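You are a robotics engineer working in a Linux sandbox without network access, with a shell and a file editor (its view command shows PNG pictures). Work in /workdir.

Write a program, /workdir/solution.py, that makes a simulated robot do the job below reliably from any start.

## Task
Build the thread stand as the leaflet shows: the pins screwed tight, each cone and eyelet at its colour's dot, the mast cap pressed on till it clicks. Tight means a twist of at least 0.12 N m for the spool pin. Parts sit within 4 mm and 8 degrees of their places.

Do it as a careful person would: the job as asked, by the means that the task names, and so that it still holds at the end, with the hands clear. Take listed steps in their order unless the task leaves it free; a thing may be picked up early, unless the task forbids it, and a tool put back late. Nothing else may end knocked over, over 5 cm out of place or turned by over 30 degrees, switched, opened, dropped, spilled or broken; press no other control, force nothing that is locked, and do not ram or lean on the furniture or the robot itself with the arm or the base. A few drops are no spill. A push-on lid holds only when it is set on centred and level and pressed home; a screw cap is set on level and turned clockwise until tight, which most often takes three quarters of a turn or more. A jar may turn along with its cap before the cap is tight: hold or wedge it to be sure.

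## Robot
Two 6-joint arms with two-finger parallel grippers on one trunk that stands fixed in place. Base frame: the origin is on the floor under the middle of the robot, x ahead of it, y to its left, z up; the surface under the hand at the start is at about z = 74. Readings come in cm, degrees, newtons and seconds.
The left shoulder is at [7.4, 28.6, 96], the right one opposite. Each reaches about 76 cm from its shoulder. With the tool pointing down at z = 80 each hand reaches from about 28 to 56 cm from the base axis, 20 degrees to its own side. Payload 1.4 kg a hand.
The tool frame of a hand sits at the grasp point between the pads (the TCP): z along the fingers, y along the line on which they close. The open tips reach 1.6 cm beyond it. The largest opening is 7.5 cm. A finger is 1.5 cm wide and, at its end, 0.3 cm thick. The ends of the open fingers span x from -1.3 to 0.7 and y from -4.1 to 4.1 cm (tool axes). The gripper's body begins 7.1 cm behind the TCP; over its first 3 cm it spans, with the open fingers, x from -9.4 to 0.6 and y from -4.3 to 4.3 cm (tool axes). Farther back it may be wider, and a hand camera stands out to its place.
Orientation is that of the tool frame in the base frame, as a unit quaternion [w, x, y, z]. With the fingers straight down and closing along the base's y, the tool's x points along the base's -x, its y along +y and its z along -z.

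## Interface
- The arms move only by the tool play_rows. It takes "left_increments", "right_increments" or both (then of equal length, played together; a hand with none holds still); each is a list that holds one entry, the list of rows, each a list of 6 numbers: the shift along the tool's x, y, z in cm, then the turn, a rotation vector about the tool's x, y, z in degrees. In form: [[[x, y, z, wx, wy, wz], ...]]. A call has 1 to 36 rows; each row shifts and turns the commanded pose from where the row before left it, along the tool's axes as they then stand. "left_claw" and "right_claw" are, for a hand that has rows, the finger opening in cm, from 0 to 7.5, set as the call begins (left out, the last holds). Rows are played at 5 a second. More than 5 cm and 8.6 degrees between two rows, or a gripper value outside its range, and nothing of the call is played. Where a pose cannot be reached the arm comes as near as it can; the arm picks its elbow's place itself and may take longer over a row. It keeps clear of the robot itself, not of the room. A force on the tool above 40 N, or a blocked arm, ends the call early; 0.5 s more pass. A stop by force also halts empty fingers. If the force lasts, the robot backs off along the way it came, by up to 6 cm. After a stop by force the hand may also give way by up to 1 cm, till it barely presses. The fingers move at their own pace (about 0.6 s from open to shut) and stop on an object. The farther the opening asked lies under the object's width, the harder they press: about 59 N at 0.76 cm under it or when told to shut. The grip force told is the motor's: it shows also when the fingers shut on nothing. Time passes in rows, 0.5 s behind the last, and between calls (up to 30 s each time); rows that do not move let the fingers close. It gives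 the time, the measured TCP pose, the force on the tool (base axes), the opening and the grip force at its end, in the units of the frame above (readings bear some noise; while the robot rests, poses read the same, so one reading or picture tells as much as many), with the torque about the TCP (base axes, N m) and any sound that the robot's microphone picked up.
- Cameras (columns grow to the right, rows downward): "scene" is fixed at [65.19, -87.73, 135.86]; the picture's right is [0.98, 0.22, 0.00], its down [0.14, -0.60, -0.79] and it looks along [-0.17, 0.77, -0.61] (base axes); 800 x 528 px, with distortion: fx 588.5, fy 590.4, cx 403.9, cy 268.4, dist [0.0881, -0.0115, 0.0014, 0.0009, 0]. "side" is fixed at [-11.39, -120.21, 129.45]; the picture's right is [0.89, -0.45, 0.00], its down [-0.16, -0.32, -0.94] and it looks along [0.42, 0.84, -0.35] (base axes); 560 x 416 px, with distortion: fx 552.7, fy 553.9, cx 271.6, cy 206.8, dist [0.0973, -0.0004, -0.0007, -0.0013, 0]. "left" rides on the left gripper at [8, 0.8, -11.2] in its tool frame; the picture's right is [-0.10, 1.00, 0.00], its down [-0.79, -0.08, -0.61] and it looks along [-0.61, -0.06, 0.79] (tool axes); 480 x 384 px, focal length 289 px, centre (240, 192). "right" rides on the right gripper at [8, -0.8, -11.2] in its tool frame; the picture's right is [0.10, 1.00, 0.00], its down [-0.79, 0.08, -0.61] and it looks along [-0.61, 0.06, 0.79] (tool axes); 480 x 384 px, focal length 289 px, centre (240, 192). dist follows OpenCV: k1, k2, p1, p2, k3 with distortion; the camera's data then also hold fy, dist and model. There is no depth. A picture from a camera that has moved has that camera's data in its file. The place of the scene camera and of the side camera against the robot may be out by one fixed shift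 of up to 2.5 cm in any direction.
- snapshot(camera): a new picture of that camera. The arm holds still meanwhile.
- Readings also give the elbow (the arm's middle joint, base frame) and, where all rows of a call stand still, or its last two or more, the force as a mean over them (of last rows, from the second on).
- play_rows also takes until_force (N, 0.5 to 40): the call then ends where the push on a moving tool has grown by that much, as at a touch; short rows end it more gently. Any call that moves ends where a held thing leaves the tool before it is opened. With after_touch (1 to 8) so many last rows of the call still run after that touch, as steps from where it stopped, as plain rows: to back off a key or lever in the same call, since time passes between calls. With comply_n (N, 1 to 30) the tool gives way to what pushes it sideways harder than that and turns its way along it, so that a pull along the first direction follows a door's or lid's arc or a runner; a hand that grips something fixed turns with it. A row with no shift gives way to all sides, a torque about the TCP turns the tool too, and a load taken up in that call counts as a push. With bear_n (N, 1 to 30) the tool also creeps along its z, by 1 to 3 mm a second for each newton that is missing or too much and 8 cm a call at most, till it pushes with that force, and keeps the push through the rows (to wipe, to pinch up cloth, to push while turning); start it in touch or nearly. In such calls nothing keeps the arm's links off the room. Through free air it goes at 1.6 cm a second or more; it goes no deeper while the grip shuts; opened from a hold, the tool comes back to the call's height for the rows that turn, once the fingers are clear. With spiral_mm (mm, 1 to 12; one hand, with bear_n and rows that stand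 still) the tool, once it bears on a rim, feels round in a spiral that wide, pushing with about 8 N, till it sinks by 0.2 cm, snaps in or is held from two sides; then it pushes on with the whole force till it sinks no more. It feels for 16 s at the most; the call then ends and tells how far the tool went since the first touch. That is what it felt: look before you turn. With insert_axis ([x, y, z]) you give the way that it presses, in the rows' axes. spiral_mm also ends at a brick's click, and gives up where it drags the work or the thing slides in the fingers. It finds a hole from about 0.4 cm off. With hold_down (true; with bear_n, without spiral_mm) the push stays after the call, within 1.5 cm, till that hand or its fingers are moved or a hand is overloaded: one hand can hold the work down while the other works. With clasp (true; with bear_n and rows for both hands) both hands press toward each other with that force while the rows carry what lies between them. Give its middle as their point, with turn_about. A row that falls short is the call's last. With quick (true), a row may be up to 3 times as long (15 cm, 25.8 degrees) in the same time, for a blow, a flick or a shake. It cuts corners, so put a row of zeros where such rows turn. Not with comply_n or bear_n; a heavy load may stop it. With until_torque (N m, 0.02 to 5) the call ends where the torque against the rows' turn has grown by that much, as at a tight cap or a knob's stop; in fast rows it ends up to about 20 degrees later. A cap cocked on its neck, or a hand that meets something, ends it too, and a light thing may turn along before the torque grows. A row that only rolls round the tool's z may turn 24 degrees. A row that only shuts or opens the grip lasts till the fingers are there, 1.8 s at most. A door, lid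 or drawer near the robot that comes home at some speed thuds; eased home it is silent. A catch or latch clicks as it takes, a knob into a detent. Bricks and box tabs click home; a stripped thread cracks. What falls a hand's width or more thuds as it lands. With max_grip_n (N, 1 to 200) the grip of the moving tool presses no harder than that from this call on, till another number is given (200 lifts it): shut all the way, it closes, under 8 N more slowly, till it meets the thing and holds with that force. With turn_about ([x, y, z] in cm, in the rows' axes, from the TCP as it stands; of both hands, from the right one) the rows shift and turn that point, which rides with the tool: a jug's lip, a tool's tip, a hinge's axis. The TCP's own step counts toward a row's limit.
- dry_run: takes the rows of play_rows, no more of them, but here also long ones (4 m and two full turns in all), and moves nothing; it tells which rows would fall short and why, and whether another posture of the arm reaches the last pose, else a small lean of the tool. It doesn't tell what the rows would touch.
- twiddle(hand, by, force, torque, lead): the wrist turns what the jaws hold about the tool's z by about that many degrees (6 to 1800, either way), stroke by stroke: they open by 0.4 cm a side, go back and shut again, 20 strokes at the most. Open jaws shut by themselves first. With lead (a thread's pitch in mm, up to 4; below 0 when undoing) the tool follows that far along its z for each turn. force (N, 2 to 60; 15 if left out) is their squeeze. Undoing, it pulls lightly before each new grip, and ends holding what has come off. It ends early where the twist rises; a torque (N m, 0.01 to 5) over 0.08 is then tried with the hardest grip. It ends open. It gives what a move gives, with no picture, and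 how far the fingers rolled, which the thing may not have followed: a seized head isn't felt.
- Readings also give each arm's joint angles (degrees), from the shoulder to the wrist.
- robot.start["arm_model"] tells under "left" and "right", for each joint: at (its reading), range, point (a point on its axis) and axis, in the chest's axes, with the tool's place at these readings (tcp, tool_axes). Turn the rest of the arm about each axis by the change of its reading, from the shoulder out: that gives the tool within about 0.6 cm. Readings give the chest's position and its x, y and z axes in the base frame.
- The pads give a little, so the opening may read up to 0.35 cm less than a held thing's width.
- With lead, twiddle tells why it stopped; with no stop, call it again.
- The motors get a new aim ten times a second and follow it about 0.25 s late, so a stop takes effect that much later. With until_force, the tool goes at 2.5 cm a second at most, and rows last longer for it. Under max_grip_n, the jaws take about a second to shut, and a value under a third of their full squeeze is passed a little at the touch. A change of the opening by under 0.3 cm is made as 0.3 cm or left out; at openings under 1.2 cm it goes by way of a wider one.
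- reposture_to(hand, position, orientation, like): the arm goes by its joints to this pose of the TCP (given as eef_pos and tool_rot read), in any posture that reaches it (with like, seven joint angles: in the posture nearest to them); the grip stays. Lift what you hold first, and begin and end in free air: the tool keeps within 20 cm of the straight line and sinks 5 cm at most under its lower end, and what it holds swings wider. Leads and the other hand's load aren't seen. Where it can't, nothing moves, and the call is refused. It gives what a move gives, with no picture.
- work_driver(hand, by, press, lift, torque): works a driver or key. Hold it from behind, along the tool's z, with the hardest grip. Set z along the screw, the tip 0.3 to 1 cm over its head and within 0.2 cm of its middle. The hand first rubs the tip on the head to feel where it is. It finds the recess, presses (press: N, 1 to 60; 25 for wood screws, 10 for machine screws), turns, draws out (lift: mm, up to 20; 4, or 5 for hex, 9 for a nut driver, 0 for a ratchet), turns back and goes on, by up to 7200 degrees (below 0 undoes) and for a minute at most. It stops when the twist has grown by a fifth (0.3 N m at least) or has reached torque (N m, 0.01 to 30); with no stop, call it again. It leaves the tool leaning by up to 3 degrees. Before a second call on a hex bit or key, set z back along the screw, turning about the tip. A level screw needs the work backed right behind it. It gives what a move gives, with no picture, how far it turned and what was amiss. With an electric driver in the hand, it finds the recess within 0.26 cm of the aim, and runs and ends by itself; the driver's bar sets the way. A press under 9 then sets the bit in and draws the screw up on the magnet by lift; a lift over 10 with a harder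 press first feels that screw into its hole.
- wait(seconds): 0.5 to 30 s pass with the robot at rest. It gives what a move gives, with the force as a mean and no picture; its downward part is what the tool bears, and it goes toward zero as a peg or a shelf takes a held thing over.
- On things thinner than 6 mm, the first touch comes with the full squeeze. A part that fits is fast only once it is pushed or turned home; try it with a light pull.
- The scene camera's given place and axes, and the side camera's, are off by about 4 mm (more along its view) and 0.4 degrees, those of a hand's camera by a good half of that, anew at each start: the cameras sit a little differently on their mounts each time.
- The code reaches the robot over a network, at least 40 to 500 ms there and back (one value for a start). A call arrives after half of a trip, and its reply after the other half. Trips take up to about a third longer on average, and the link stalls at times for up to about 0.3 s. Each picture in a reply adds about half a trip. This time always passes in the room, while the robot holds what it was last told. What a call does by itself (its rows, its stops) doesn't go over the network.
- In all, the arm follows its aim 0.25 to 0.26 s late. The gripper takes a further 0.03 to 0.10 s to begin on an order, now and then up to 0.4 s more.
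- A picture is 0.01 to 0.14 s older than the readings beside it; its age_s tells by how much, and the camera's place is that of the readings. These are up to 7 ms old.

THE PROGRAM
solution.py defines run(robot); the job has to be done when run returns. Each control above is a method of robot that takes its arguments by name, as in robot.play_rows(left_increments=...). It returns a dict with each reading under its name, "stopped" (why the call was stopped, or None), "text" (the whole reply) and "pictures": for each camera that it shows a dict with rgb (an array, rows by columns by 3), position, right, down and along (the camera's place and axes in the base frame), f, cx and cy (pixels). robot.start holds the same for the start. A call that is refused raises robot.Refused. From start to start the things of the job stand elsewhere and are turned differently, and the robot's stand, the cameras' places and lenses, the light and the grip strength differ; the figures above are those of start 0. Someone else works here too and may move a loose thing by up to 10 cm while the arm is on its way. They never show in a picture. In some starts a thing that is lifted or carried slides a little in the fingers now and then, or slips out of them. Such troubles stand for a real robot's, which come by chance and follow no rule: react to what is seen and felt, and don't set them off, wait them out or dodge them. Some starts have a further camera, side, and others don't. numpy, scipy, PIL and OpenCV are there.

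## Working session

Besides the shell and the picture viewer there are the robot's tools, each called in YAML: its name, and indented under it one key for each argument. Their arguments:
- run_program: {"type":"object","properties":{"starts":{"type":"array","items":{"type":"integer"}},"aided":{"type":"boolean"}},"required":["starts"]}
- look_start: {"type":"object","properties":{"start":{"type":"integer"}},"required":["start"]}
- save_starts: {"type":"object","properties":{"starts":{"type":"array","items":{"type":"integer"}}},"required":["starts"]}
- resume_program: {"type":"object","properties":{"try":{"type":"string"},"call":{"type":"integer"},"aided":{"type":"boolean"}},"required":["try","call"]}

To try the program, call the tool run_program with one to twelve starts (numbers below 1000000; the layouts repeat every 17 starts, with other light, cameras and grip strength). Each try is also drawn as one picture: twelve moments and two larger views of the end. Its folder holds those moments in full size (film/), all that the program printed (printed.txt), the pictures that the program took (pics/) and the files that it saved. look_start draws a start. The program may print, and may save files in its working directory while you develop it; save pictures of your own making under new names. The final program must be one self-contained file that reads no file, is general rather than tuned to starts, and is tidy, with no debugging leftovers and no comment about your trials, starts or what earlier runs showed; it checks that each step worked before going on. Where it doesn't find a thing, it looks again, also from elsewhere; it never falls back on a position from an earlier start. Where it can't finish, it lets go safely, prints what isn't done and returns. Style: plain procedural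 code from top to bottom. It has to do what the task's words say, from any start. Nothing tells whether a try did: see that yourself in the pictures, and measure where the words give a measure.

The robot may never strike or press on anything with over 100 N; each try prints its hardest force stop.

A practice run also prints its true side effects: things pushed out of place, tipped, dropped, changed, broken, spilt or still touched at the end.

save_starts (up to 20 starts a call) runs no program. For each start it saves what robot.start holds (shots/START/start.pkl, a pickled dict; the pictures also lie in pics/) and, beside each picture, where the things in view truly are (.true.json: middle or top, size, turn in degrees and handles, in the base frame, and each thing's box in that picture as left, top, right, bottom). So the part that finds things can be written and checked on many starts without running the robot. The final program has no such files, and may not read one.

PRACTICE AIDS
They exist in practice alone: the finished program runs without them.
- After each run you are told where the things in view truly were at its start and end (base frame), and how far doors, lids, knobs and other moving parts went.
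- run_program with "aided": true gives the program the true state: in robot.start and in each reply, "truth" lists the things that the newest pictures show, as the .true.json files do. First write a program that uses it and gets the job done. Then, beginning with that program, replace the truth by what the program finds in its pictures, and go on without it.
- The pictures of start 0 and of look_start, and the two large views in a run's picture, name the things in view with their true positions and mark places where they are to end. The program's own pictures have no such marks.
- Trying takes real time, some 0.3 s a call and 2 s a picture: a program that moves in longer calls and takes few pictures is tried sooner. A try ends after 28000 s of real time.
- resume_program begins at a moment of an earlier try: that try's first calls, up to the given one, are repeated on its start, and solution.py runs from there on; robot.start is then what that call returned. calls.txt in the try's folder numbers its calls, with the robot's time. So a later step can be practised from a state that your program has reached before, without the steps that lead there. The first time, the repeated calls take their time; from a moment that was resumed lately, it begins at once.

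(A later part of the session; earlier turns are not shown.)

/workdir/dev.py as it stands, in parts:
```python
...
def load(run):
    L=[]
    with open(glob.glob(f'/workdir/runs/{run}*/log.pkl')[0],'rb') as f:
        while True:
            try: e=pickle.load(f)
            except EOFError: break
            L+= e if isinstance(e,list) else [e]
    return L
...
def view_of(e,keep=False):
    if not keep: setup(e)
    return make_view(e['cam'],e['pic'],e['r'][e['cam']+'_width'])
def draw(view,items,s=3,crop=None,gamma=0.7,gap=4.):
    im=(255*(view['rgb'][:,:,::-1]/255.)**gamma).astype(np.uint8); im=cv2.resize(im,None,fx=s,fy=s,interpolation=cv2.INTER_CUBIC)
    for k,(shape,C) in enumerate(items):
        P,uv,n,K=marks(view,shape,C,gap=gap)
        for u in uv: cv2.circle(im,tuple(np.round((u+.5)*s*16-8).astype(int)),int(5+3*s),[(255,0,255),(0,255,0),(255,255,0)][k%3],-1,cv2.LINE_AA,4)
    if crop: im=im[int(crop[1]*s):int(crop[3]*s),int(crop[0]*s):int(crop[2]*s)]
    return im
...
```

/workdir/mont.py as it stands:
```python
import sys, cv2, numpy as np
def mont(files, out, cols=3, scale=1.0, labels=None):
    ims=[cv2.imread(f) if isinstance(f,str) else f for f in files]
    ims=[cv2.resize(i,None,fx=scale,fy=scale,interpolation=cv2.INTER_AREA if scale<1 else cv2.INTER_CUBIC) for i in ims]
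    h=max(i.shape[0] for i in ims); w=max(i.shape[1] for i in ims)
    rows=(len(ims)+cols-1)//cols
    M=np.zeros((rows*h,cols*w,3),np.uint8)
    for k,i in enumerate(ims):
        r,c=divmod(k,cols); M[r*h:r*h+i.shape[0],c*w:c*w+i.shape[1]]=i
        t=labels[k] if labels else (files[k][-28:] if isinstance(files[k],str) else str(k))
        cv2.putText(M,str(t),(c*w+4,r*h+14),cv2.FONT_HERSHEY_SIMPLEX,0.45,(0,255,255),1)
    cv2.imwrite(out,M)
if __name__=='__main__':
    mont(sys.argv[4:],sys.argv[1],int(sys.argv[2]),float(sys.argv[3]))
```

run_program:
  starts: [51,52,53,54,55,56,57,58]

```text
start 51: the program ran to its end; ended at 2189 s after 1080 calls; force stops 0; side effects: none; picture: runs/038_start51/film.png
truly, at the start (base frame, cm): thread stand base middle [58.2, -10.9, 76.2], turned 71.0 degrees; cone holder middle [37.8, 31.8, 76.2], turned -94.0 degrees; thread cone middle [60.1, -53.2, 79.5], turned 54.0 degrees; cone holder middle [32.2, 10.8, 76.2], turned -100.0 degrees; thread cone middle [46.3, -50.6, 79.5], turned 136.0 degrees; cone holder middle [48.8, 24.2, 76.2], turned 138.0 degrees; thread cone middle [61.6, -34.1, 79.5], turned -16.0 degrees; cone holder middle [35.9, 0.9, 76.2], turned -5.0 degrees; thread cone middle [57.5, -42.8, 79.5], turned -113.0 degrees; mast tube middle [35.7, -39.7, 81.0], turned -91.0 degrees; mast extension middle [35.6, -46.1, 81.1], turned -91.0 degrees; thread guide middle [35.0, -18.6, 74.7], turned -98.0 degrees; spool pin middle [42.5, -7.6, 74.7], turned 118.0 degrees; spool pin middle [41.0, 14.3, 74.7], turned 31.0 degrees; spool pin middle [52.2, 12.7, 74.7], turned 92.0 degrees; spool pin middle [35.7, 22.8, 74.7], turned -118.0 degrees
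truly, at the end (base frame, cm): thread stand base middle [52.6, -12.1, 76.2], turned 77.0 degrees; cone holder middle [56.0, -0.6, 79.2], turned -115.0 degrees; thread cone middle [50.8, -23.9, 82.8], turned 89.0 degrees; cone holder middle [52.5, -16.2, 79.2], turned -146.0 degrees; thread cone middle [52.6, -16.3, 82.8], turned -162.0 degrees; cone holder middle [54.3, -8.4, 79.2], turned 96.0 degrees; thread cone middle [54.3, -8.4, 82.8], turned 2.0 degrees; cone holder middle [50.8, -24.0, 79.2], turned -49.0 degrees; thread cone middle [56.1, -0.5, 82.8], turned -68.0 degrees; mast tube middle [48.3, -11.2, 81.8], turned 78.0 degrees; mast extension middle [48.2, -11.2, 92.0], turned 77.0 degrees; thread guide middle [48.7, -11.2, 96.8], turned 78.0 degrees; spool pin middle [56.0, -0.6, 79.6], turned 136.0 degrees; spool pin middle [50.7, -24.0, 79.6], turned 140.0 degrees; spool pin middle [54.2, -8.4, 79.6], turned -11.0 degrees; spool pin middle [52.5, -16.2, 79.6], turned 119.0 degrees
The thread stand is built.

start 52: the program ran to its end; ended at 1811 s after 1119 calls; force stops 0; side effects: none; picture: runs/038_start52/film.png
truly, at the start (base frame, cm): thread stand base middle [58.3, -14.3, 76.2], turned 103.0 degrees; cone holder middle [50.9, 23.1, 76.2], turned 5.0 degrees; thread cone middle [57.3, -62.2, 79.5], turned 98.0 degrees; cone holder middle [32.5, -0.3, 76.2], turned 16.0 degrees; thread cone middle [41.9, -55.0, 79.5], turned -34.0 degrees; cone holder middle [43.1, 18.2, 76.2], turned 3.0 degrees; thread cone middle [58.8, -38.1, 79.5], turned -119.0 degrees; cone holder middle [71.9, 12.1, 76.2], turned 89.0 degrees; thread cone middle [49.4, -43.6, 79.5], turned -57.0 degrees; mast tube middle [39.1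, -36.1, 81.0], turned -106.0 degrees; mast extension middle [37.4, -42.3, 81.1], turned -106.0 degrees; thread guide middle [39.4, -15.5, 74.7], turned -90.0 degrees; spool pin middle [41.1, 4.2, 74.7], turned -113.0 degrees; spool pin middle [36.4, 9.5, 74.7], turned -52.0 degrees; spool pin middle [31.9, 15.4, 74.7], turned -20.0 degrees; spool pin middle [37.0, 29.3, 74.7], turned 168.0 degrees
truly, at the end (base frame, cm): thread stand base middle [57.3, -14.4, 76.2], turned 102.0 degrees; cone holder middle [57.2, -10.3, 79.2], turned -12.0 degrees; thread cone middle [60.8, -26.0, 82.8], turned 127.0 degrees; cone holder middle [60.7, -26.0, 79.2], turned -34.0 degrees; thread cone middle [59.1, -18.1, 82.8], turned 8.0 degrees; cone holder middle [59.0, -18.1, 79.2], turned -49.0 degrees; thread cone middle [57.3, -10.2, 82.8], turned -90.0 degrees; cone holder middle [55.5, -2.5, 79.2], turned 71.0 degrees; thread cone middle [55.6, -2.4, 82.8], turned -46.0 degrees; mast tube middle [53.0, -15.3, 81.8], turned -78.0 degrees; mast extension middle [53.0, -15.3, 92.0], turned -77.0 degrees; thread guide middle [53.4, -15.3, 96.8], turned 103.0 degrees; spool pin middle [57.2, -10.3, 79.6], turned 148.0 degrees; spool pin middle [55.5, -2.5, 79.6], turned -132.0 degrees; spool pin middle [58.9, -18.1, 79.6], turned 131.0 degrees; spool pin middle [60.6, -25.9, 79.6], turned 37.0 degrees
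The thread stand is built.

start 53: the program ran to its end; ended at 1984 s after 1091 calls; force stops 0; side effects: none; picture: runs/038_start53/film.png
truly, at the start (base frame, cm): thread stand base middle [54.5, -8.5, 76.2], turned -81.0 degrees; cone holder middle [37.6, 20.9, 76.2], turned -60.0 degrees; thread cone middle [56.2, -45.7, 79.5], turned -140.0 degrees; cone holder middle [49.5, 21.2, 76.2], turned 3.0 degrees; thread cone middle [38.7, -42.9, 79.5], turned -98.0 degrees; cone holder middle [29.8, 39.0, 76.2], turned -5.0 degrees; thread cone middle [70.0, -34.8, 79.5], turned -19.0 degrees; cone holder middle [61.3, 23.7, 76.2], turned -102.0 degrees; thread cone middle [51.9, -31.7, 79.5], turned -40.0 degrees; mast tube middle [28.2, -38.6, 81.0], turned -73.0 degrees; mast extension middle [30.1, -44.7, 81.1], turned -73.0 degrees; thread guide middle [35.3, -8.7, 74.7], turned 87.0 degrees; spool pin middle [29.0, 10.4, 74.7], turned -53.0 degrees; spool pin middle [27.6, 20.8, 74.7], turned -168.0 degrees; spool pin middle [31.3, 32.2, 74.7], turned -175.0 degrees; spool pin middle [47.5, 43.0, 74.7], turned -74.0 degrees
truly, at the end (base frame, cm): thread stand base middle [54.5, -8.5, 76.2], turned -81.0 degrees; cone holder middle [53.0, -4.6, 79.2], turned -104.0 degrees; thread cone middle [52.0, 3.3, 82.8], turned -71.0 degrees; cone holder middle [51.9, 3.3, 79.2], turned -3.0 degrees; thread cone middle [53.0, -4.5, 82.8], turned -81.0 degrees; cone holder middle [55.5, -20.5, 79.2], turned -109.0 degrees; thread cone middle [54.2, -12.5, 82.8], turned 4.0 degrees; cone holder middle [54.3, -12.5, 79.2], turned -153.0 degrees; thread cone middle [55.6, -20.5, 82.8], turned -31.0 degrees; mast tube middle [29.6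, -49.8, 75.0], turned -116.0 degrees; mast extension middle [64.1, -2.6, 74.7], turned 169.0 degrees; thread guide middle [35.3, -8.7, 74.7], turned 87.0 degrees; spool pin middle [55.5, -20.5, 79.6], turned 100.0 degrees; spool pin middle [54.3, -12.6, 79.6], turned 109.0 degrees; spool pin middle [51.9, 3.2, 79.6], turned 160.0 degrees; mast cap middle [40.6, -3.1, 74.9], turned -87.0 degrees
Stopped: the extension can't be found
Not done: 1 x extension, 1 x guide, 1 x cap

start 54: the program ran to its end; ended at 2115 s after 1141 calls; force stops 0; side effects: none; picture: runs/038_start54/film.png
truly, at the start (base frame, cm): thread stand base middle [65.5, -3.3, 76.2], turned -81.0 degrees; cone holder middle [36.9, 10.1, 76.2], turned -92.0 degrees; thread cone middle [70.6, -26.2, 79.5], turned -93.0 degrees; cone holder middle [49.4, 42.5, 76.2], turned -157.0 degrees; thread cone middle [61.5, -44.5, 79.5], turned 35.0 degrees; cone holder middle [63.6, 22.2, 76.2], turned -21.0 degrees; thread cone middle [62.0, -27.0, 79.5], turned -86.0 degrees; cone holder middle [67.9, 41.0, 76.2], turned -46.0 degrees; thread cone middle [50.5, -17.4, 79.5], turned 61.0 degrees; mast tube middle [38.5, -24.7, 81.0], turned -80.0 degrees; mast extension middle [39.6, -31.0, 81.1], turned -80.0 degrees; thread guide middle [42.6, -1.0, 74.7], turned -90.0 degrees; spool pin middle [48.7, 11.8, 74.7], turned 137.0 degrees; spool pin middle [47.1, 20.1, 74.7], turned 37.0 degrees; spool pin middle [40.1, 21.3, 74.7], turned -77.0 degrees; spool pin middle [44.0, 33.1, 74.7], turned -45.0 degrees
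truly, at the end (base frame, cm): thread stand base middle [54.1, -11.4, 76.2], turned -81.0 degrees; cone holder middle [52.7, -7.6, 79.2], turned -126.0 degrees; thread cone middle [51.5, 0.4, 82.8], turned -52.0 degrees; cone holder middle [51.5, 0.3, 79.2], turned 151.0 degrees; thread cone middle [52.6, -7.6, 82.8], turned 72.0 degrees; cone holder middle [55.2, -23.4, 79.2], turned -87.0 degrees; thread cone middle [53.9, -15.6, 82.8], turned -80.0 degrees; cone holder middle [53.9, -15.6, 79.2], turned -113.0 degrees; thread cone middle [55.3, -23.5, 82.8], turned 84.0 degrees; mast tube middle [58.5, -10.8, 81.8], turned -81.0 degrees; mast extension middle [58.5, -10.8, 92.0], turned -81.0 degrees; thread guide middle [58.1, -10.8, 96.8], turned -81.0 degrees; spool pin middle [55.2, -23.4, 79.6], turned -177.0 degrees; spool pin middle [52.7, -7.6, 79.6], turned 130.0 degrees; spool pin middle [54.0, -15.5, 79.6], turned 115.0 degrees; spool pin middle [51.5, 0.3, 79.6], turned 176.0 degrees
The thread stand is built.

start 55: the program ran to its end; ended at 1959 s after 982 calls; force stops 0; side effects: none; picture: runs/038_start55/film.png
truly, at the start (base frame, cm): thread stand base middle [52.1, 2.8, 76.2], turned -84.0 degrees; cone holder middle [53.5, 37.4, 76.2], turned 85.0 degrees; thread cone middle [65.6, -32.5, 79.5], turned 102.0 degrees; cone holder middle [37.8, 38.9, 76.2], turned -44.0 degrees; thread cone middle [44.5, -43.8, 79.5], turned -108.0 degrees; cone holder middle [57.2, 48.5, 76.2], turned -159.0 degrees; thread cone middle [61.5, -22.2, 79.5], turned -80.0 degrees; cone holder middle [63.3, 29.8, 76.2], turned 43.0 degrees; thread cone middle [52.6, -26.1, 79.5], turned 151.0 degrees; mast tube middle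 [35.9, -31.4, 81.0], turned -90.0 degrees; mast extension middle [35.8, -37.8, 81.1], turned -90.0 degrees; thread guide middle [37.3, -13.6, 74.7], turned 86.0 degrees; spool pin middle [37.6, 19.1, 74.7], turned -91.0 degrees; spool pin middle [28.7, 22.0, 74.7], turned -131.0 degrees; spool pin middle [44.1, 29.3, 74.7], turned 31.0 degrees; spool pin middle [46.1, 43.6, 74.7], turned -97.0 degrees
truly, at the end (base frame, cm): thread stand base middle [52.5, 2.7, 76.2], turned -82.0 degrees; cone holder middle [51.2, 6.6, 79.2], turned 44.0 degrees; thread cone middle [50.2, 14.4, 82.8], turned 125.0 degrees; cone holder middle [50.1, 14.4, 79.2], turned -81.0 degrees; thread cone middle [51.2, 6.6, 82.8], turned -58.0 degrees; cone holder middle [52.2, -1.4, 79.2], turned 149.0 degrees; thread cone middle [52.2, -1.4, 82.8], turned -74.0 degrees; cone holder middle [53.5, -9.3, 79.2], turned -9.0 degrees; thread cone middle [53.5, -9.4, 82.8], turned 171.0 degrees; mast tube middle [56.9, 3.3, 81.8], turned -82.0 degrees; mast extension middle [-0.2, -16.1, 5.3], turned 86.0 degrees; thread guide middle [37.3, -13.6, 74.7], turned 86.0 degrees; spool pin middle [52.3, -1.4, 79.6], turned 158.0 degrees; spool pin middle [50.1, 14.4, 79.6], turned 161.0 degrees; spool pin middle [53.4, -9.3, 79.6], turned 115.0 degrees; spool pin middle [51.2, 6.5, 79.6], turned 152.0 degrees
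Stopped: there is no room to work
Not done: 1 x extension, 1 x guide, 1 x cap

start 56: the program ran to its end; ended at 1872 s after 1062 calls; force stops 1, the hardest at 45 N; side effects: none; picture: runs/038_start56/film.png
truly, at the start (base frame, cm): thread stand base middle [56.0, -3.0, 76.2], turned -87.0 degrees; cone holder middle [42.8, 34.5, 76.2], turned -78.0 degrees; thread cone middle [73.6, -44.8, 79.5], turned 18.0 degrees; cone holder middle [53.2, 25.4, 76.2], turned 106.0 degrees; thread cone middle [60.1, -38.3, 79.5], turned 73.0 degrees; cone holder middle [69.4, 6.7, 76.2], turned -133.0 degrees; thread cone middle [61.0, -27.9, 79.5], turned 44.0 degrees; cone holder middle [67.5, 42.2, 76.2], turned -126.0 degrees; thread cone middle [48.0, -29.1, 79.5], turned 53.0 degrees; mast tube middle [37.6, -30.5, 81.0], turned -94.0 degrees; mast extension middle [37.2, -36.9, 81.1], turned -94.0 degrees; thread guide middle [39.8, -4.0, 74.7], turned -67.0 degrees; spool pin middle [40.6, 14.8, 74.7], turned 119.0 degrees; spool pin middle [44.1, 26.2, 78.0], turned -53.0 degrees; spool pin middle [38.3, 24.2, 74.7], turned 35.0 degrees; spool pin middle [51.2, 43.7, 74.7], turned 138.0 degrees
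truly, at the end (base frame, cm): thread stand base middle [51.8, -4.9, 76.2], turned -85.0 degrees; cone holder middle [49.9, 7.0, 79.2], turned -99.0 degrees; thread cone middle [49.9, 7.0, 82.8], turned 51.0 degrees; cone holder middle [50.7, -1.0, 79.2], turned 68.0 degrees; thread cone middle [50.7, -0.9, 82.8], turned 111.0 degrees; cone holder middle [52.0, -17.0, 79.2], turned -125.0 degrees; thread cone middle [51.3, -9.0, 82.8], turned 10.0 degrees; cone holder middle [51.3, -9.0, 79.2], turned 113.0 degrees; thread cone middle [52.0, -17.1, 82.8], turned 89.0 degrees; mast tube middle [56.2, -4.6, 81.8], turned -85.0 degrees; mast extension middle [56.1, -4.6, 92.0], turned -85.0 degrees; thread guide middle [55.7, -4.6, 96.8], turned -85.0 degrees; spool pin middle [49.9, 6.9, 79.6], turned -115.0 degrees; spool pin middle [50.6, -1.0, 79.6], turned -40.0 degrees; spool pin middle [52.1, -17.0, 79.6], turned 114.0 degrees; spool pin middle [51.3, -9.0, 79.6], turned 75.0 degrees
The thread stand is built.

start 57: the program ran to its end; ended at 1922 s after 1002 calls; force stops 0; side effects: none; picture: runs/038_start57/film.png
truly, at the start (base frame, cm): thread stand base middle [59.7, -6.9, 76.2], turned -91.0 degrees; cone holder middle [78.5, 24.8, 76.2], turned 115.0 degrees; thread cone middle [59.1, -29.2, 79.5], turned -6.0 degrees; cone holder middle [45.0, 6.8, 76.2], turned 82.0 degrees; thread cone middle [53.3, -47.2, 79.5], turned -7.0 degrees; cone holder middle [55.9, 37.8, 76.2], turned -115.0 degrees; thread cone middle [69.5, -32.5, 79.5], turned -94.0 degrees; cone holder middle [43.7, 44.1, 76.2], turned -53.0 degrees; thread cone middle [51.5, -30.0, 79.5], turned -175.0 degrees; mast tube middle [42.2, -32.5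, 81.0], turned -80.0 degrees; mast extension middle [43.3, -38.8, 81.1], turned -80.0 degrees; thread guide middle [40.1, -11.7, 74.7], turned -75.0 degrees; spool pin middle [55.3, 18.2, 74.7], turned -6.0 degrees; spool pin middle [48.1, 25.1, 74.7], turned -90.0 degrees; spool pin middle [38.5, 20.5, 74.7], turned -19.0 degrees; spool pin middle [36.0, 29.9, 74.7], turned -87.0 degrees
truly, at the end (base frame, cm): thread stand base middle [54.5, -7.3, 76.2], turned -90.0 degrees; cone holder middle [53.7, -11.3, 79.2], turned 68.0 degrees; thread cone middle [59.1, -29.2, 79.5], turned -6.0 degrees; cone holder middle [61.0, 31.6, 76.2], turned 114.0 degrees; thread cone middle [53.3, -47.2, 79.5], turned -7.0 degrees; cone holder middle [53.8, -3.3, 79.2], turned -161.0 degrees; thread cone middle [69.5, -32.5, 79.5], turned -94.0 degrees; cone holder middle [53.9, 4.7, 79.2], turned -114.0 degrees; thread cone middle [51.5, -30.0, 79.5], turned -175.0 degrees; mast tube middle [42.2, -32.5, 81.0], turned -80.0 degrees; mast extension middle [43.3, -38.8, 81.1], turned -80.0 degrees; thread guide middle [40.1, -11.7, 74.7], turned -75.0 degrees; spool pin middle [53.7, -11.3, 79.6], turned 137.0 degrees; spool pin middle [53.8, 4.7, 79.6], turned 173.0 degrees; spool pin middle [53.6, -19.3, 79.6], turned 130.0 degrees; spool pin middle [53.8, -3.3, 79.6], turned 80.0 degrees
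Stopped: the holder can't be found
Not done: 1 x holder, 4 x cone, 1 x tube, 1 x extension, 1 x guide, 1 x cap

start 58: the program ran to its end; ended at 1728 s after 940 calls; force stops 0; side effects: none; picture: runs/038_start58/film.png
truly, at the start (base frame, cm): thread stand base middle [47.7, -8.0, 76.2], turned -94.0 degrees; cone holder middle [56.4, 23.2, 76.2], turned -176.0 degrees; thread cone middle [60.0, -47.0, 79.5], turned 135.0 degrees; cone holder middle [30.7, 24.5, 76.2], turned -80.0 degrees; thread cone middle [41.2, -44.5, 79.5], turned -11.0 degrees; cone holder middle [51.7, 36.3, 76.2], turned 179.0 degrees; thread cone middle [53.9, -36.0, 79.5], turned 13.0 degrees; cone holder middle [61.7, -11.5, 76.2], turned -70.0 degrees; thread cone middle [45.4, -31.2, 79.5], turned -75.0 degrees; mast tube middle [29.8, -38.3, 81.0], turned -66.0 degrees; mast extension middle [32.4, -44.2, 81.1], turned -66.0 degrees; thread guide middle [30.1, -12.0, 74.7], turned -124.0 degrees; spool pin middle [33.3, 5.7, 74.7], turned -40.0 degrees; spool pin middle [27.6, 14.5, 74.7], turned 40.0 degrees; spool pin middle [37.2, 13.6, 74.7], turned 2.0 degrees; spool pin middle [33.1, 35.1, 74.7], turned 25.0 degrees
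truly, at the end (base frame, cm): thread stand base middle [48.8, -8.5, 76.2], turned -89.0 degrees; cone holder middle [48.0, -4.4, 79.2], turned 153.0 degrees; thread cone middle [49.7, 5.0, 84.6], turned -103.0 degrees; cone holder middle [48.1, -12.4, 79.2], turned -125.0 degrees; thread cone middle [41.2, -44.5, 79.5], turned -11.0 degrees; cone holder middle [47.8, 3.5, 79.2], turned 151.0 degrees; thread cone middle [53.9, -36.0, 79.5], turned 13.0 degrees; cone holder middle [48.3, -20.4, 79.2], turned -103.0 degrees; thread cone middle [48.3, -20.3, 82.8], turned -59.0 degrees; mast tube middle [29.8, -38.3, 81.0], turned -66.0 degrees; mast extension middle [32.4, -44.2, 81.1], turned -66.0 degrees; thread guide middle [30.1, -12.0, 74.7], turned -124.0 degrees; spool pin middle [47.9, 3.5, 79.6], turned 120.0 degrees; spool pin middle [48.1, -12.5, 79.6], turned 123.0 degrees; spool pin middle [48.2, -20.5, 79.6], turned 9.0 degrees; spool pin middle [48.0, -4.5, 79.6], turned 140.0 degrees
Stopped: the cone can't be found
Not done: 3 x cone, 1 x tube, 1 x extension, 1 x guide, 1 x cap
```

```bash
cd /workdir; cat > tl.sh <<'E'
#!/bin/bash
# tl.sh RUN_startN pattern count : lines from the last DONE matching the pattern on
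cat /workdir/runs/$1*/notes.txt | sed -E 's/np.float64//g; s/array//g; s/ +/ /g; s/\[ /[/g; s/ \]/]/g; s/([ [(-])0\./\1./g; s/ M=\[[^]]*\]?//' | awk -v p="$2" '$0~"^DONE "p{n=0} {a[n++]=$0} END{for(i=0;i<n;i++)print a[i]}' | awk '/^ \[[0-9]+ /{split($0,w," "); printf "%s ", w[1] "]"; next} {print}' | cut -c1-${W:-170} | sed -n "${3:-1,40}p"
E
chmod +x tl.sh; ./tl.sh 038_start53 cone 1,70
```

```text
DONE cone t=1709.0 real=2007 None
move 8.02 True [28. -39. 81.] [59. -8. 76.] 25
[103] take tube right 2 [.08 -.16 -.1 -. -.] .59 .49
 down [-.08 .12 -.04] F=[-2 0 2] w=4.26 g=0
[104]  held [-.08 -. -. .15 -.69 -.1] .89
 target [-.2 .24 .07] .72 [-.2 .21 .07] .42
 sits [-.15 -.01 .07 -.1] .65 [.01 -.04 .08] .22
 sits [-.03 -.04 .03 -.15] .58 [. . .06] .56
DONE tube t=1753.8 real=2077 None
move 4.38 True [30. -45. 81.] [59. -8. 86.] 45
[108] take extension right 2 [-.04 .36 .04 -. -.] .62 .31
 down [-.12 .18 .17] F=[0 -1 2] w=4.23 g=0
[109]  held [.13 -. -.05 .5 1.62 -.57] .93
 target [-.23 -.2 .] .55 [-.22 -.21 .] .35
 !! 1792.20 {'heard': 'thud'}
 sits [-.24 .01 -.01 -.64] .60 [.01 -.04 -.03] .22
 sits [-.08 -.08 -.01 -.68] .61 [-. . -.] .23
 sits [.01 .14 -.01 -.39] .67 [. -.01 .04] .34
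spot extension [([57.0, -19.7, 81.1], 1.0, .28), ([64.2, -2.6, 74.7], -.0, .13), ([64.3, -2.5, 74.7], .0, .11)]
spot extension [([55.3, -19.0, 81.1], 1.0, .12), ([62.5, -25.0, 80.3], 1.0, .04), ([63.5, -14.4, 80.3], 1.0, .04)]
spot extension [([52.4, -12.0, 81.1], 1.0, .16), ([20.6, 29.5, 80.3], 1.0, .1), ([18.9, -24.6, 80.3], 1.0, .07)]
spot extension [([20.6, 29.5, 80.3], 1.0, .11), ([20.6, 29.5, 80.3], 1.0, .1), ([30.5, -48.5, 80.3], 1.0, .08)]
```

```bash
cd /workdir; ./tl.sh 038_start55 tube 1,50; echo; ./tl.sh 038_start57 holder 1,20; echo;  ./tl.sh 038_start58 cone 1,40
```

```text
DONE tube t=1700.8 real=2022 None
move 4.75 True [36. -38. 81.] [57. 3. 86.] 45
[94] take extension right 2 [.09 .1 -.05 . .] .39 .59
 down [.03 .08 .03] F=[0 0 2] w=4.26 g=0
[95]  held [.08 .01 .06 .06 -.85 .04] .90
 target [-.14 -.01 -.01] .78 [-.13 -.01 -.02] .70
 sits [-.26 -.13 .01 -.44] .47 [.01 -.03 -.03] .05
 sits [-.17 -.26 .01 -.46] .54 [.06 -.06 -.03] .26
 sits [.12 . -.11 .25] .60 [.01 .01 .02] .16
spot extension [([51.5, 13.0, 81.1], 1.0, .22), ([65.1, 4.9, 80.3], 1.0, .05), ([65.5, -.0, 80.3], 1.0, .05)]
spot extension [([53.3, -11.1, 81.1], 1.0, .18), ([23.8, 17.2, 80.3], 1.0, .13), ([50.0, 19.5, 76.3], -.0, .07)]
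spot extension [([51.8, .3, 81.1], 1.0, .16), ([57.8, -6.2, 81.9], 1.0, .09), ([57.8, -6.2, 81.9], 1.0, .08)]
spot extension [([51.9, -12.1, 81.1], 1.0, .22), ([23.8, 17.1, 80.3], 1.0, .15), ([23.8, 17.1, 80.3], 1.0, .13)]
aside cap 5.07 [42.76 -21.67 74.72] [48.5 -31.5 74.]
 !! 1939.00 {'heard': 'thud, thud, thud, thud'}
[135] take cap right 1 [.02 -.11 .01 -. -.] 1.00 .79
 down [-.04 -.09 .12] F=[0 0 3] w=3.6 g=0
[136]  held [-.03 .01 .02 -.06 -.15 .01] 1.00
 set [.08 .02 .04] F=[0 0 2] w=1.75 g=54

DONE holder t=1788.0 real=2037 None
spot holder [([60.0, 30.2, 76.1], -.3, .11), ([59.0, 32.1, 76.1], -.3, .11), ([60.8, 31.7, 76.2], 1.0, .1)]
spot holder [([61.6, 30.0, 76.1], -.3, .14), ([60.8, 31.7, 76.2], 1.0, .1), ([28.4, 6.4, 76.1], -.3, .08)]
spot holder [([61.6, 30.4, 76.1], -.3, .11), ([60.8, 31.8, 76.2], 1.0, .1), ([61.0, 32.0, 76.1], -.3, .05)]

DONE cone t=1517.7 real=1812 None
move .65 True [61. -47. 80.] [48. 4. 77.] 45
[91] take cone right 2 [-.09 .38 .05 . .] .73 .63
 down [-.03 .05 .04] F=[5 -2 -1] w=6.23 g=0
[92]  held [-.03 . -.04 .07 .77 -.01] .92
 target [.27 .2 -.01] .71 [.27 .2 -.01] .36
 sits [-. .13 .07 -.01] .68 [. . .02] .16
 sits [-.02 .14 .03 -.03] .67 [.02 -.02 -.02] .10
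 sits [-.05 -.02 . .25] .69 [-.01 .01 -.07] .12
spot cone [([58.9, 2.5, 76.4], -.1, .14), ([57.1, 3.5, 78.0], -.1, .13), ([58.4, 4.2, 76.4], -.1, .12)]
spot cone [([58.9, 2.8, 77.2], -.3, .06), ([57.4, .6, 78.0], -.1, .05), ([73.3, 2.7, 76.4], -.1, .0)]
spot cone [([57.4, -4.9, 78.0], -.1, .0), ([44.4, 3.4, 78.0], -.1, .0), ([71.4, 1.0, 76.4], -.1, .0)]
```

```bash
cd /workdir; cat ov.py | head -30; cat > im.py <<'E'
from dev import *
# im.py cols scale RUN:idx,idx ...
ims=[]
for a in sys.argv[3:]:
    run,idx=a.split(':'); L=load(run)
    for i in idx.split(','):
        e=L[int(i)]; im=draw(view_of(e),[],s=float(sys.argv[2])); im=im[:int(im.shape[0]*300/384)].copy()
        cv2.putText(im,f"{run[-2:]}/{i} {e['cam'][0]} {e['tag']} t={e['r']['time']:.0f}",(4,14),0,.5,(0,0,255),1); ims.append(im)
c=int(sys.argv[1]); ims+=[ims[0]*0]*(-len(ims)%c)
cv2.imwrite('v/a.png',np.vstack([np.hstack(ims[i:i+c]) for i in range(0,len(ims),c)]))
E
python3 im.py 3 1 038_start53:102,103,104,105,106,107,108,109,110,111,112,113
```

```text
from dev import *
def ov(run,idx,s=2,cols=2,crop=None):
    L=load(run); ims=[]
    for i in idx:
        e=L[i]; v=view_of(e); T=true_tool(v['hand'],v['q'])
        ims.append(draw(v,[(SHAPES[p['kind']],inv(v['eye'])@(T@p['held'] if 'held' in p else p['pose'])) for p in e['parts'] if norm((T@p['held'] if 'held' in p else p['pose'])[:3,3]-T[:3,3])<25],s,crop or (60,0,420,250)))
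    mont(ims,'v/a.png',cols,1,[f"{i} {L[i]['tag']}" for i in idx])
if __name__=='__main__': ov(sys.argv[1],eval(sys.argv[2]),*[eval(a) for a in sys.argv[3:]])
```

View /workdir/v/a.png

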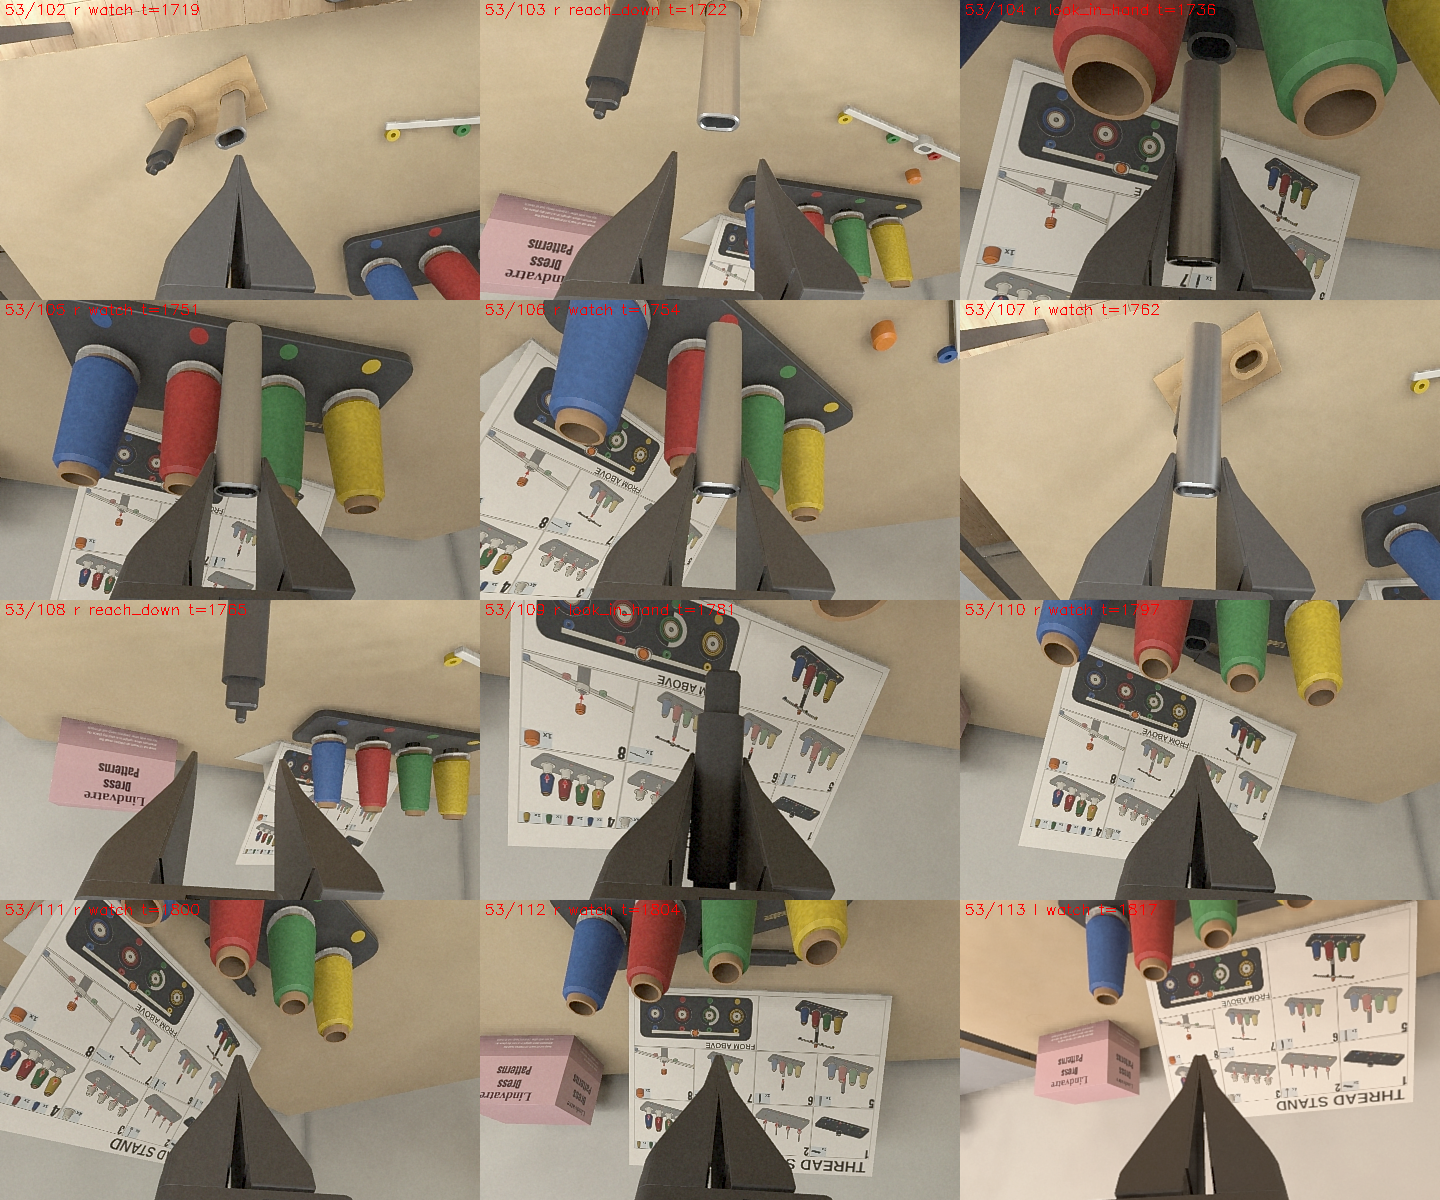

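```bash
cd /workdir; ls; ls src; wc -l src/*.py
```

```text
__pycache__
chk.py
dev.py
ed.py
f1.py
f10.py
f2.py
f3.py
f4.py
f5.py
f6.py
f7.py
f8.py
f9.py
im.py
lay.py
lay2.py
m1.py
m2.py
mk.sh
mont.py
nv.sh
old
ov.py
p1.py
p10.py
p11.py
p12.py
p13.py
p14.py
p15.py
p16.py
p2.py
p3.py
p4.py
p5.py
p6.py
p7.py
p8.py
p9.py
pics
q1.py
q10.py
q11.py
q12.py
q13.py
q14.py
q15.py
q16.py
q17.py
q18.py
q19.py
q2.py
q20.py
q21.py
q22.py
q23.py
q24.py
q25.py
q26.py
q27.py
q28.py
q29.py
q3.py
q30.py
q31.py
q4.py
q5.py
q6.py
q7.py
q8.py
q9.py
rc.sh
runs
shots
showlog.py
solution.py
src
start0
sv.sh
tl.sh
v
a_kin.py
b_move.py
c_vis.py
d_cal.py
e_parts.py
f_find.py
g_plan.py
h_do.py
i_job.py
t10.py
t11.py
t12.py
t13.py
t14.py
t15.py
t16.py
t17.py
t18.py
t19.py
t20.py
t21.py
t22.py
t23.py
t24.py
t4.py
t5.py
t6.py
t7.py
t8.py
t9.py
tlib.py
x_dev.py
   178 src/a_kin.py
    74 src/b_move.py
   231 src/c_vis.py
   109 src/d_cal.py
   105 src/e_parts.py
   306 src/f_find.py
   219 src/g_plan.py
   617 src/h_do.py
   107 src/i_job.py
    11 src/t10.py
    13 src/t11.py
    11 src/t12.py
    14 src/t13.py
    13 src/t14.py
     5 src/t15.py
    16 src/t16.py
     6 src/t17.py
     6 src/t18.py
    28 src/t19.py
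    27 src/t20.py
    17 src/t21.py
     5 src/t22.py
     8 src/t23.py
    10 src/t24.py
     7 src/t4.py
    32 src/t5.py
    28 src/t6.py
    22 src/t7.py
    31 src/t8.py
    19 src/t9.py
    23 src/tlib.py
    44 src/x_dev.py
  2342 total
```

```bash
cd /workdir; cat src/b_move.py
```

```text
# ---------------------------------------------------------------- moving

def command(name, **arguments):
    state['reply'] = getattr(state['robot'], name)(**arguments)
    return state['reply']


def play(hand, path, claw=None, **options):
    """Leads the arm through joint readings, one a row, from where it was last told to be. Tells if it got through."""
    if claw is not None:
        options[hand + '_claw'] = float(np.clip(claw, 0, 7.5))
    poses = [state['told'][hand]] + [forward(hand, q) for q in path]
    rows = []
    for A, B in zip(poses, poses[1:]):
        pieces = 1 + int(max(norm(untwist(inv(A) @ B).reshape(2, 3)) / [4.9, 8.5]) / (3 if 'quick' in options else 1))
        step = untwist(inv(A) @ B) / pieces
        rows += [untwist(inv(twist(k * step)) @ twist((k + 1) * step)).tolist() for k in range(pieces)]
    state['told'][hand] = poses[-1]
    for i in range(0, len(rows), 36):
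        if command('play_rows', **{hand + '_increments': [rows[i:i + 36]]}, **options)['stopped']:
            state['told'][hand] = read_pose(hand)
            return False
    return True


def told(hand):
    return true_tool(hand, inverse(hand, state['told'][hand]))


def loaded_joints(hand):
    """The joint readings of a hand that pushes, with the bending that the motors don't see."""
    q = joints(hand)
    return q - [.3, .3, .35, .14, .14, .14] * (inverse(hand, state['told'][hand]) - q)


def height_over(hand, T):
    return (true_tool(hand, loaded_joints(hand)) - T)[2, 3]


def line(hand, A, B, step=3.0):
    d = untwist(inv(A) @ B)
    n = int(max(1, np.ceil(norm(d[:3]) / step), np.ceil(norm(d[3:]) / 6)))
    return [joints_for(hand, A @ twist(d * k / n)) for k in range(1, n + 1)]


def swing(hand, qa, qb, step=4.0):
    """A path that is straight in the joints."""
    poses = forward(hand, np.linspace(qa, qb, 21))
    rows = inv(poses[:-1]) @ poses[1:]
    turns = np.degrees(Rotation.from_matrix(rows[:, :3, :3]).magnitude())
    count = int(20 * max(norm(rows[:, :3, 3]).max() / step, turns.max() / 8)) + 1
    return list(np.linspace(qa, qb, count + 1)[1:])


def straight(hand, T, step=3.0, **options):
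    return play(hand, line(hand, told(hand), T, step), **options)


def settle(hand, T, within=0.05):
    for _ in range(3):
        off = untwist(inv(here(hand)) @ T)
        if norm(off[:3]) < within and norm(off[3:]) < 0.5:
            break
        state['told'][hand] = read_pose(hand)
        straight(hand, T)


def grip(hand, opening):
    play(hand, [inverse(hand, state['told'][hand])] * 2, claw=opening)


def squeeze(hand, force):
    play(hand, [inverse(hand, state['told'][hand])] * 2, claw=0, max_grip_n=force)
```

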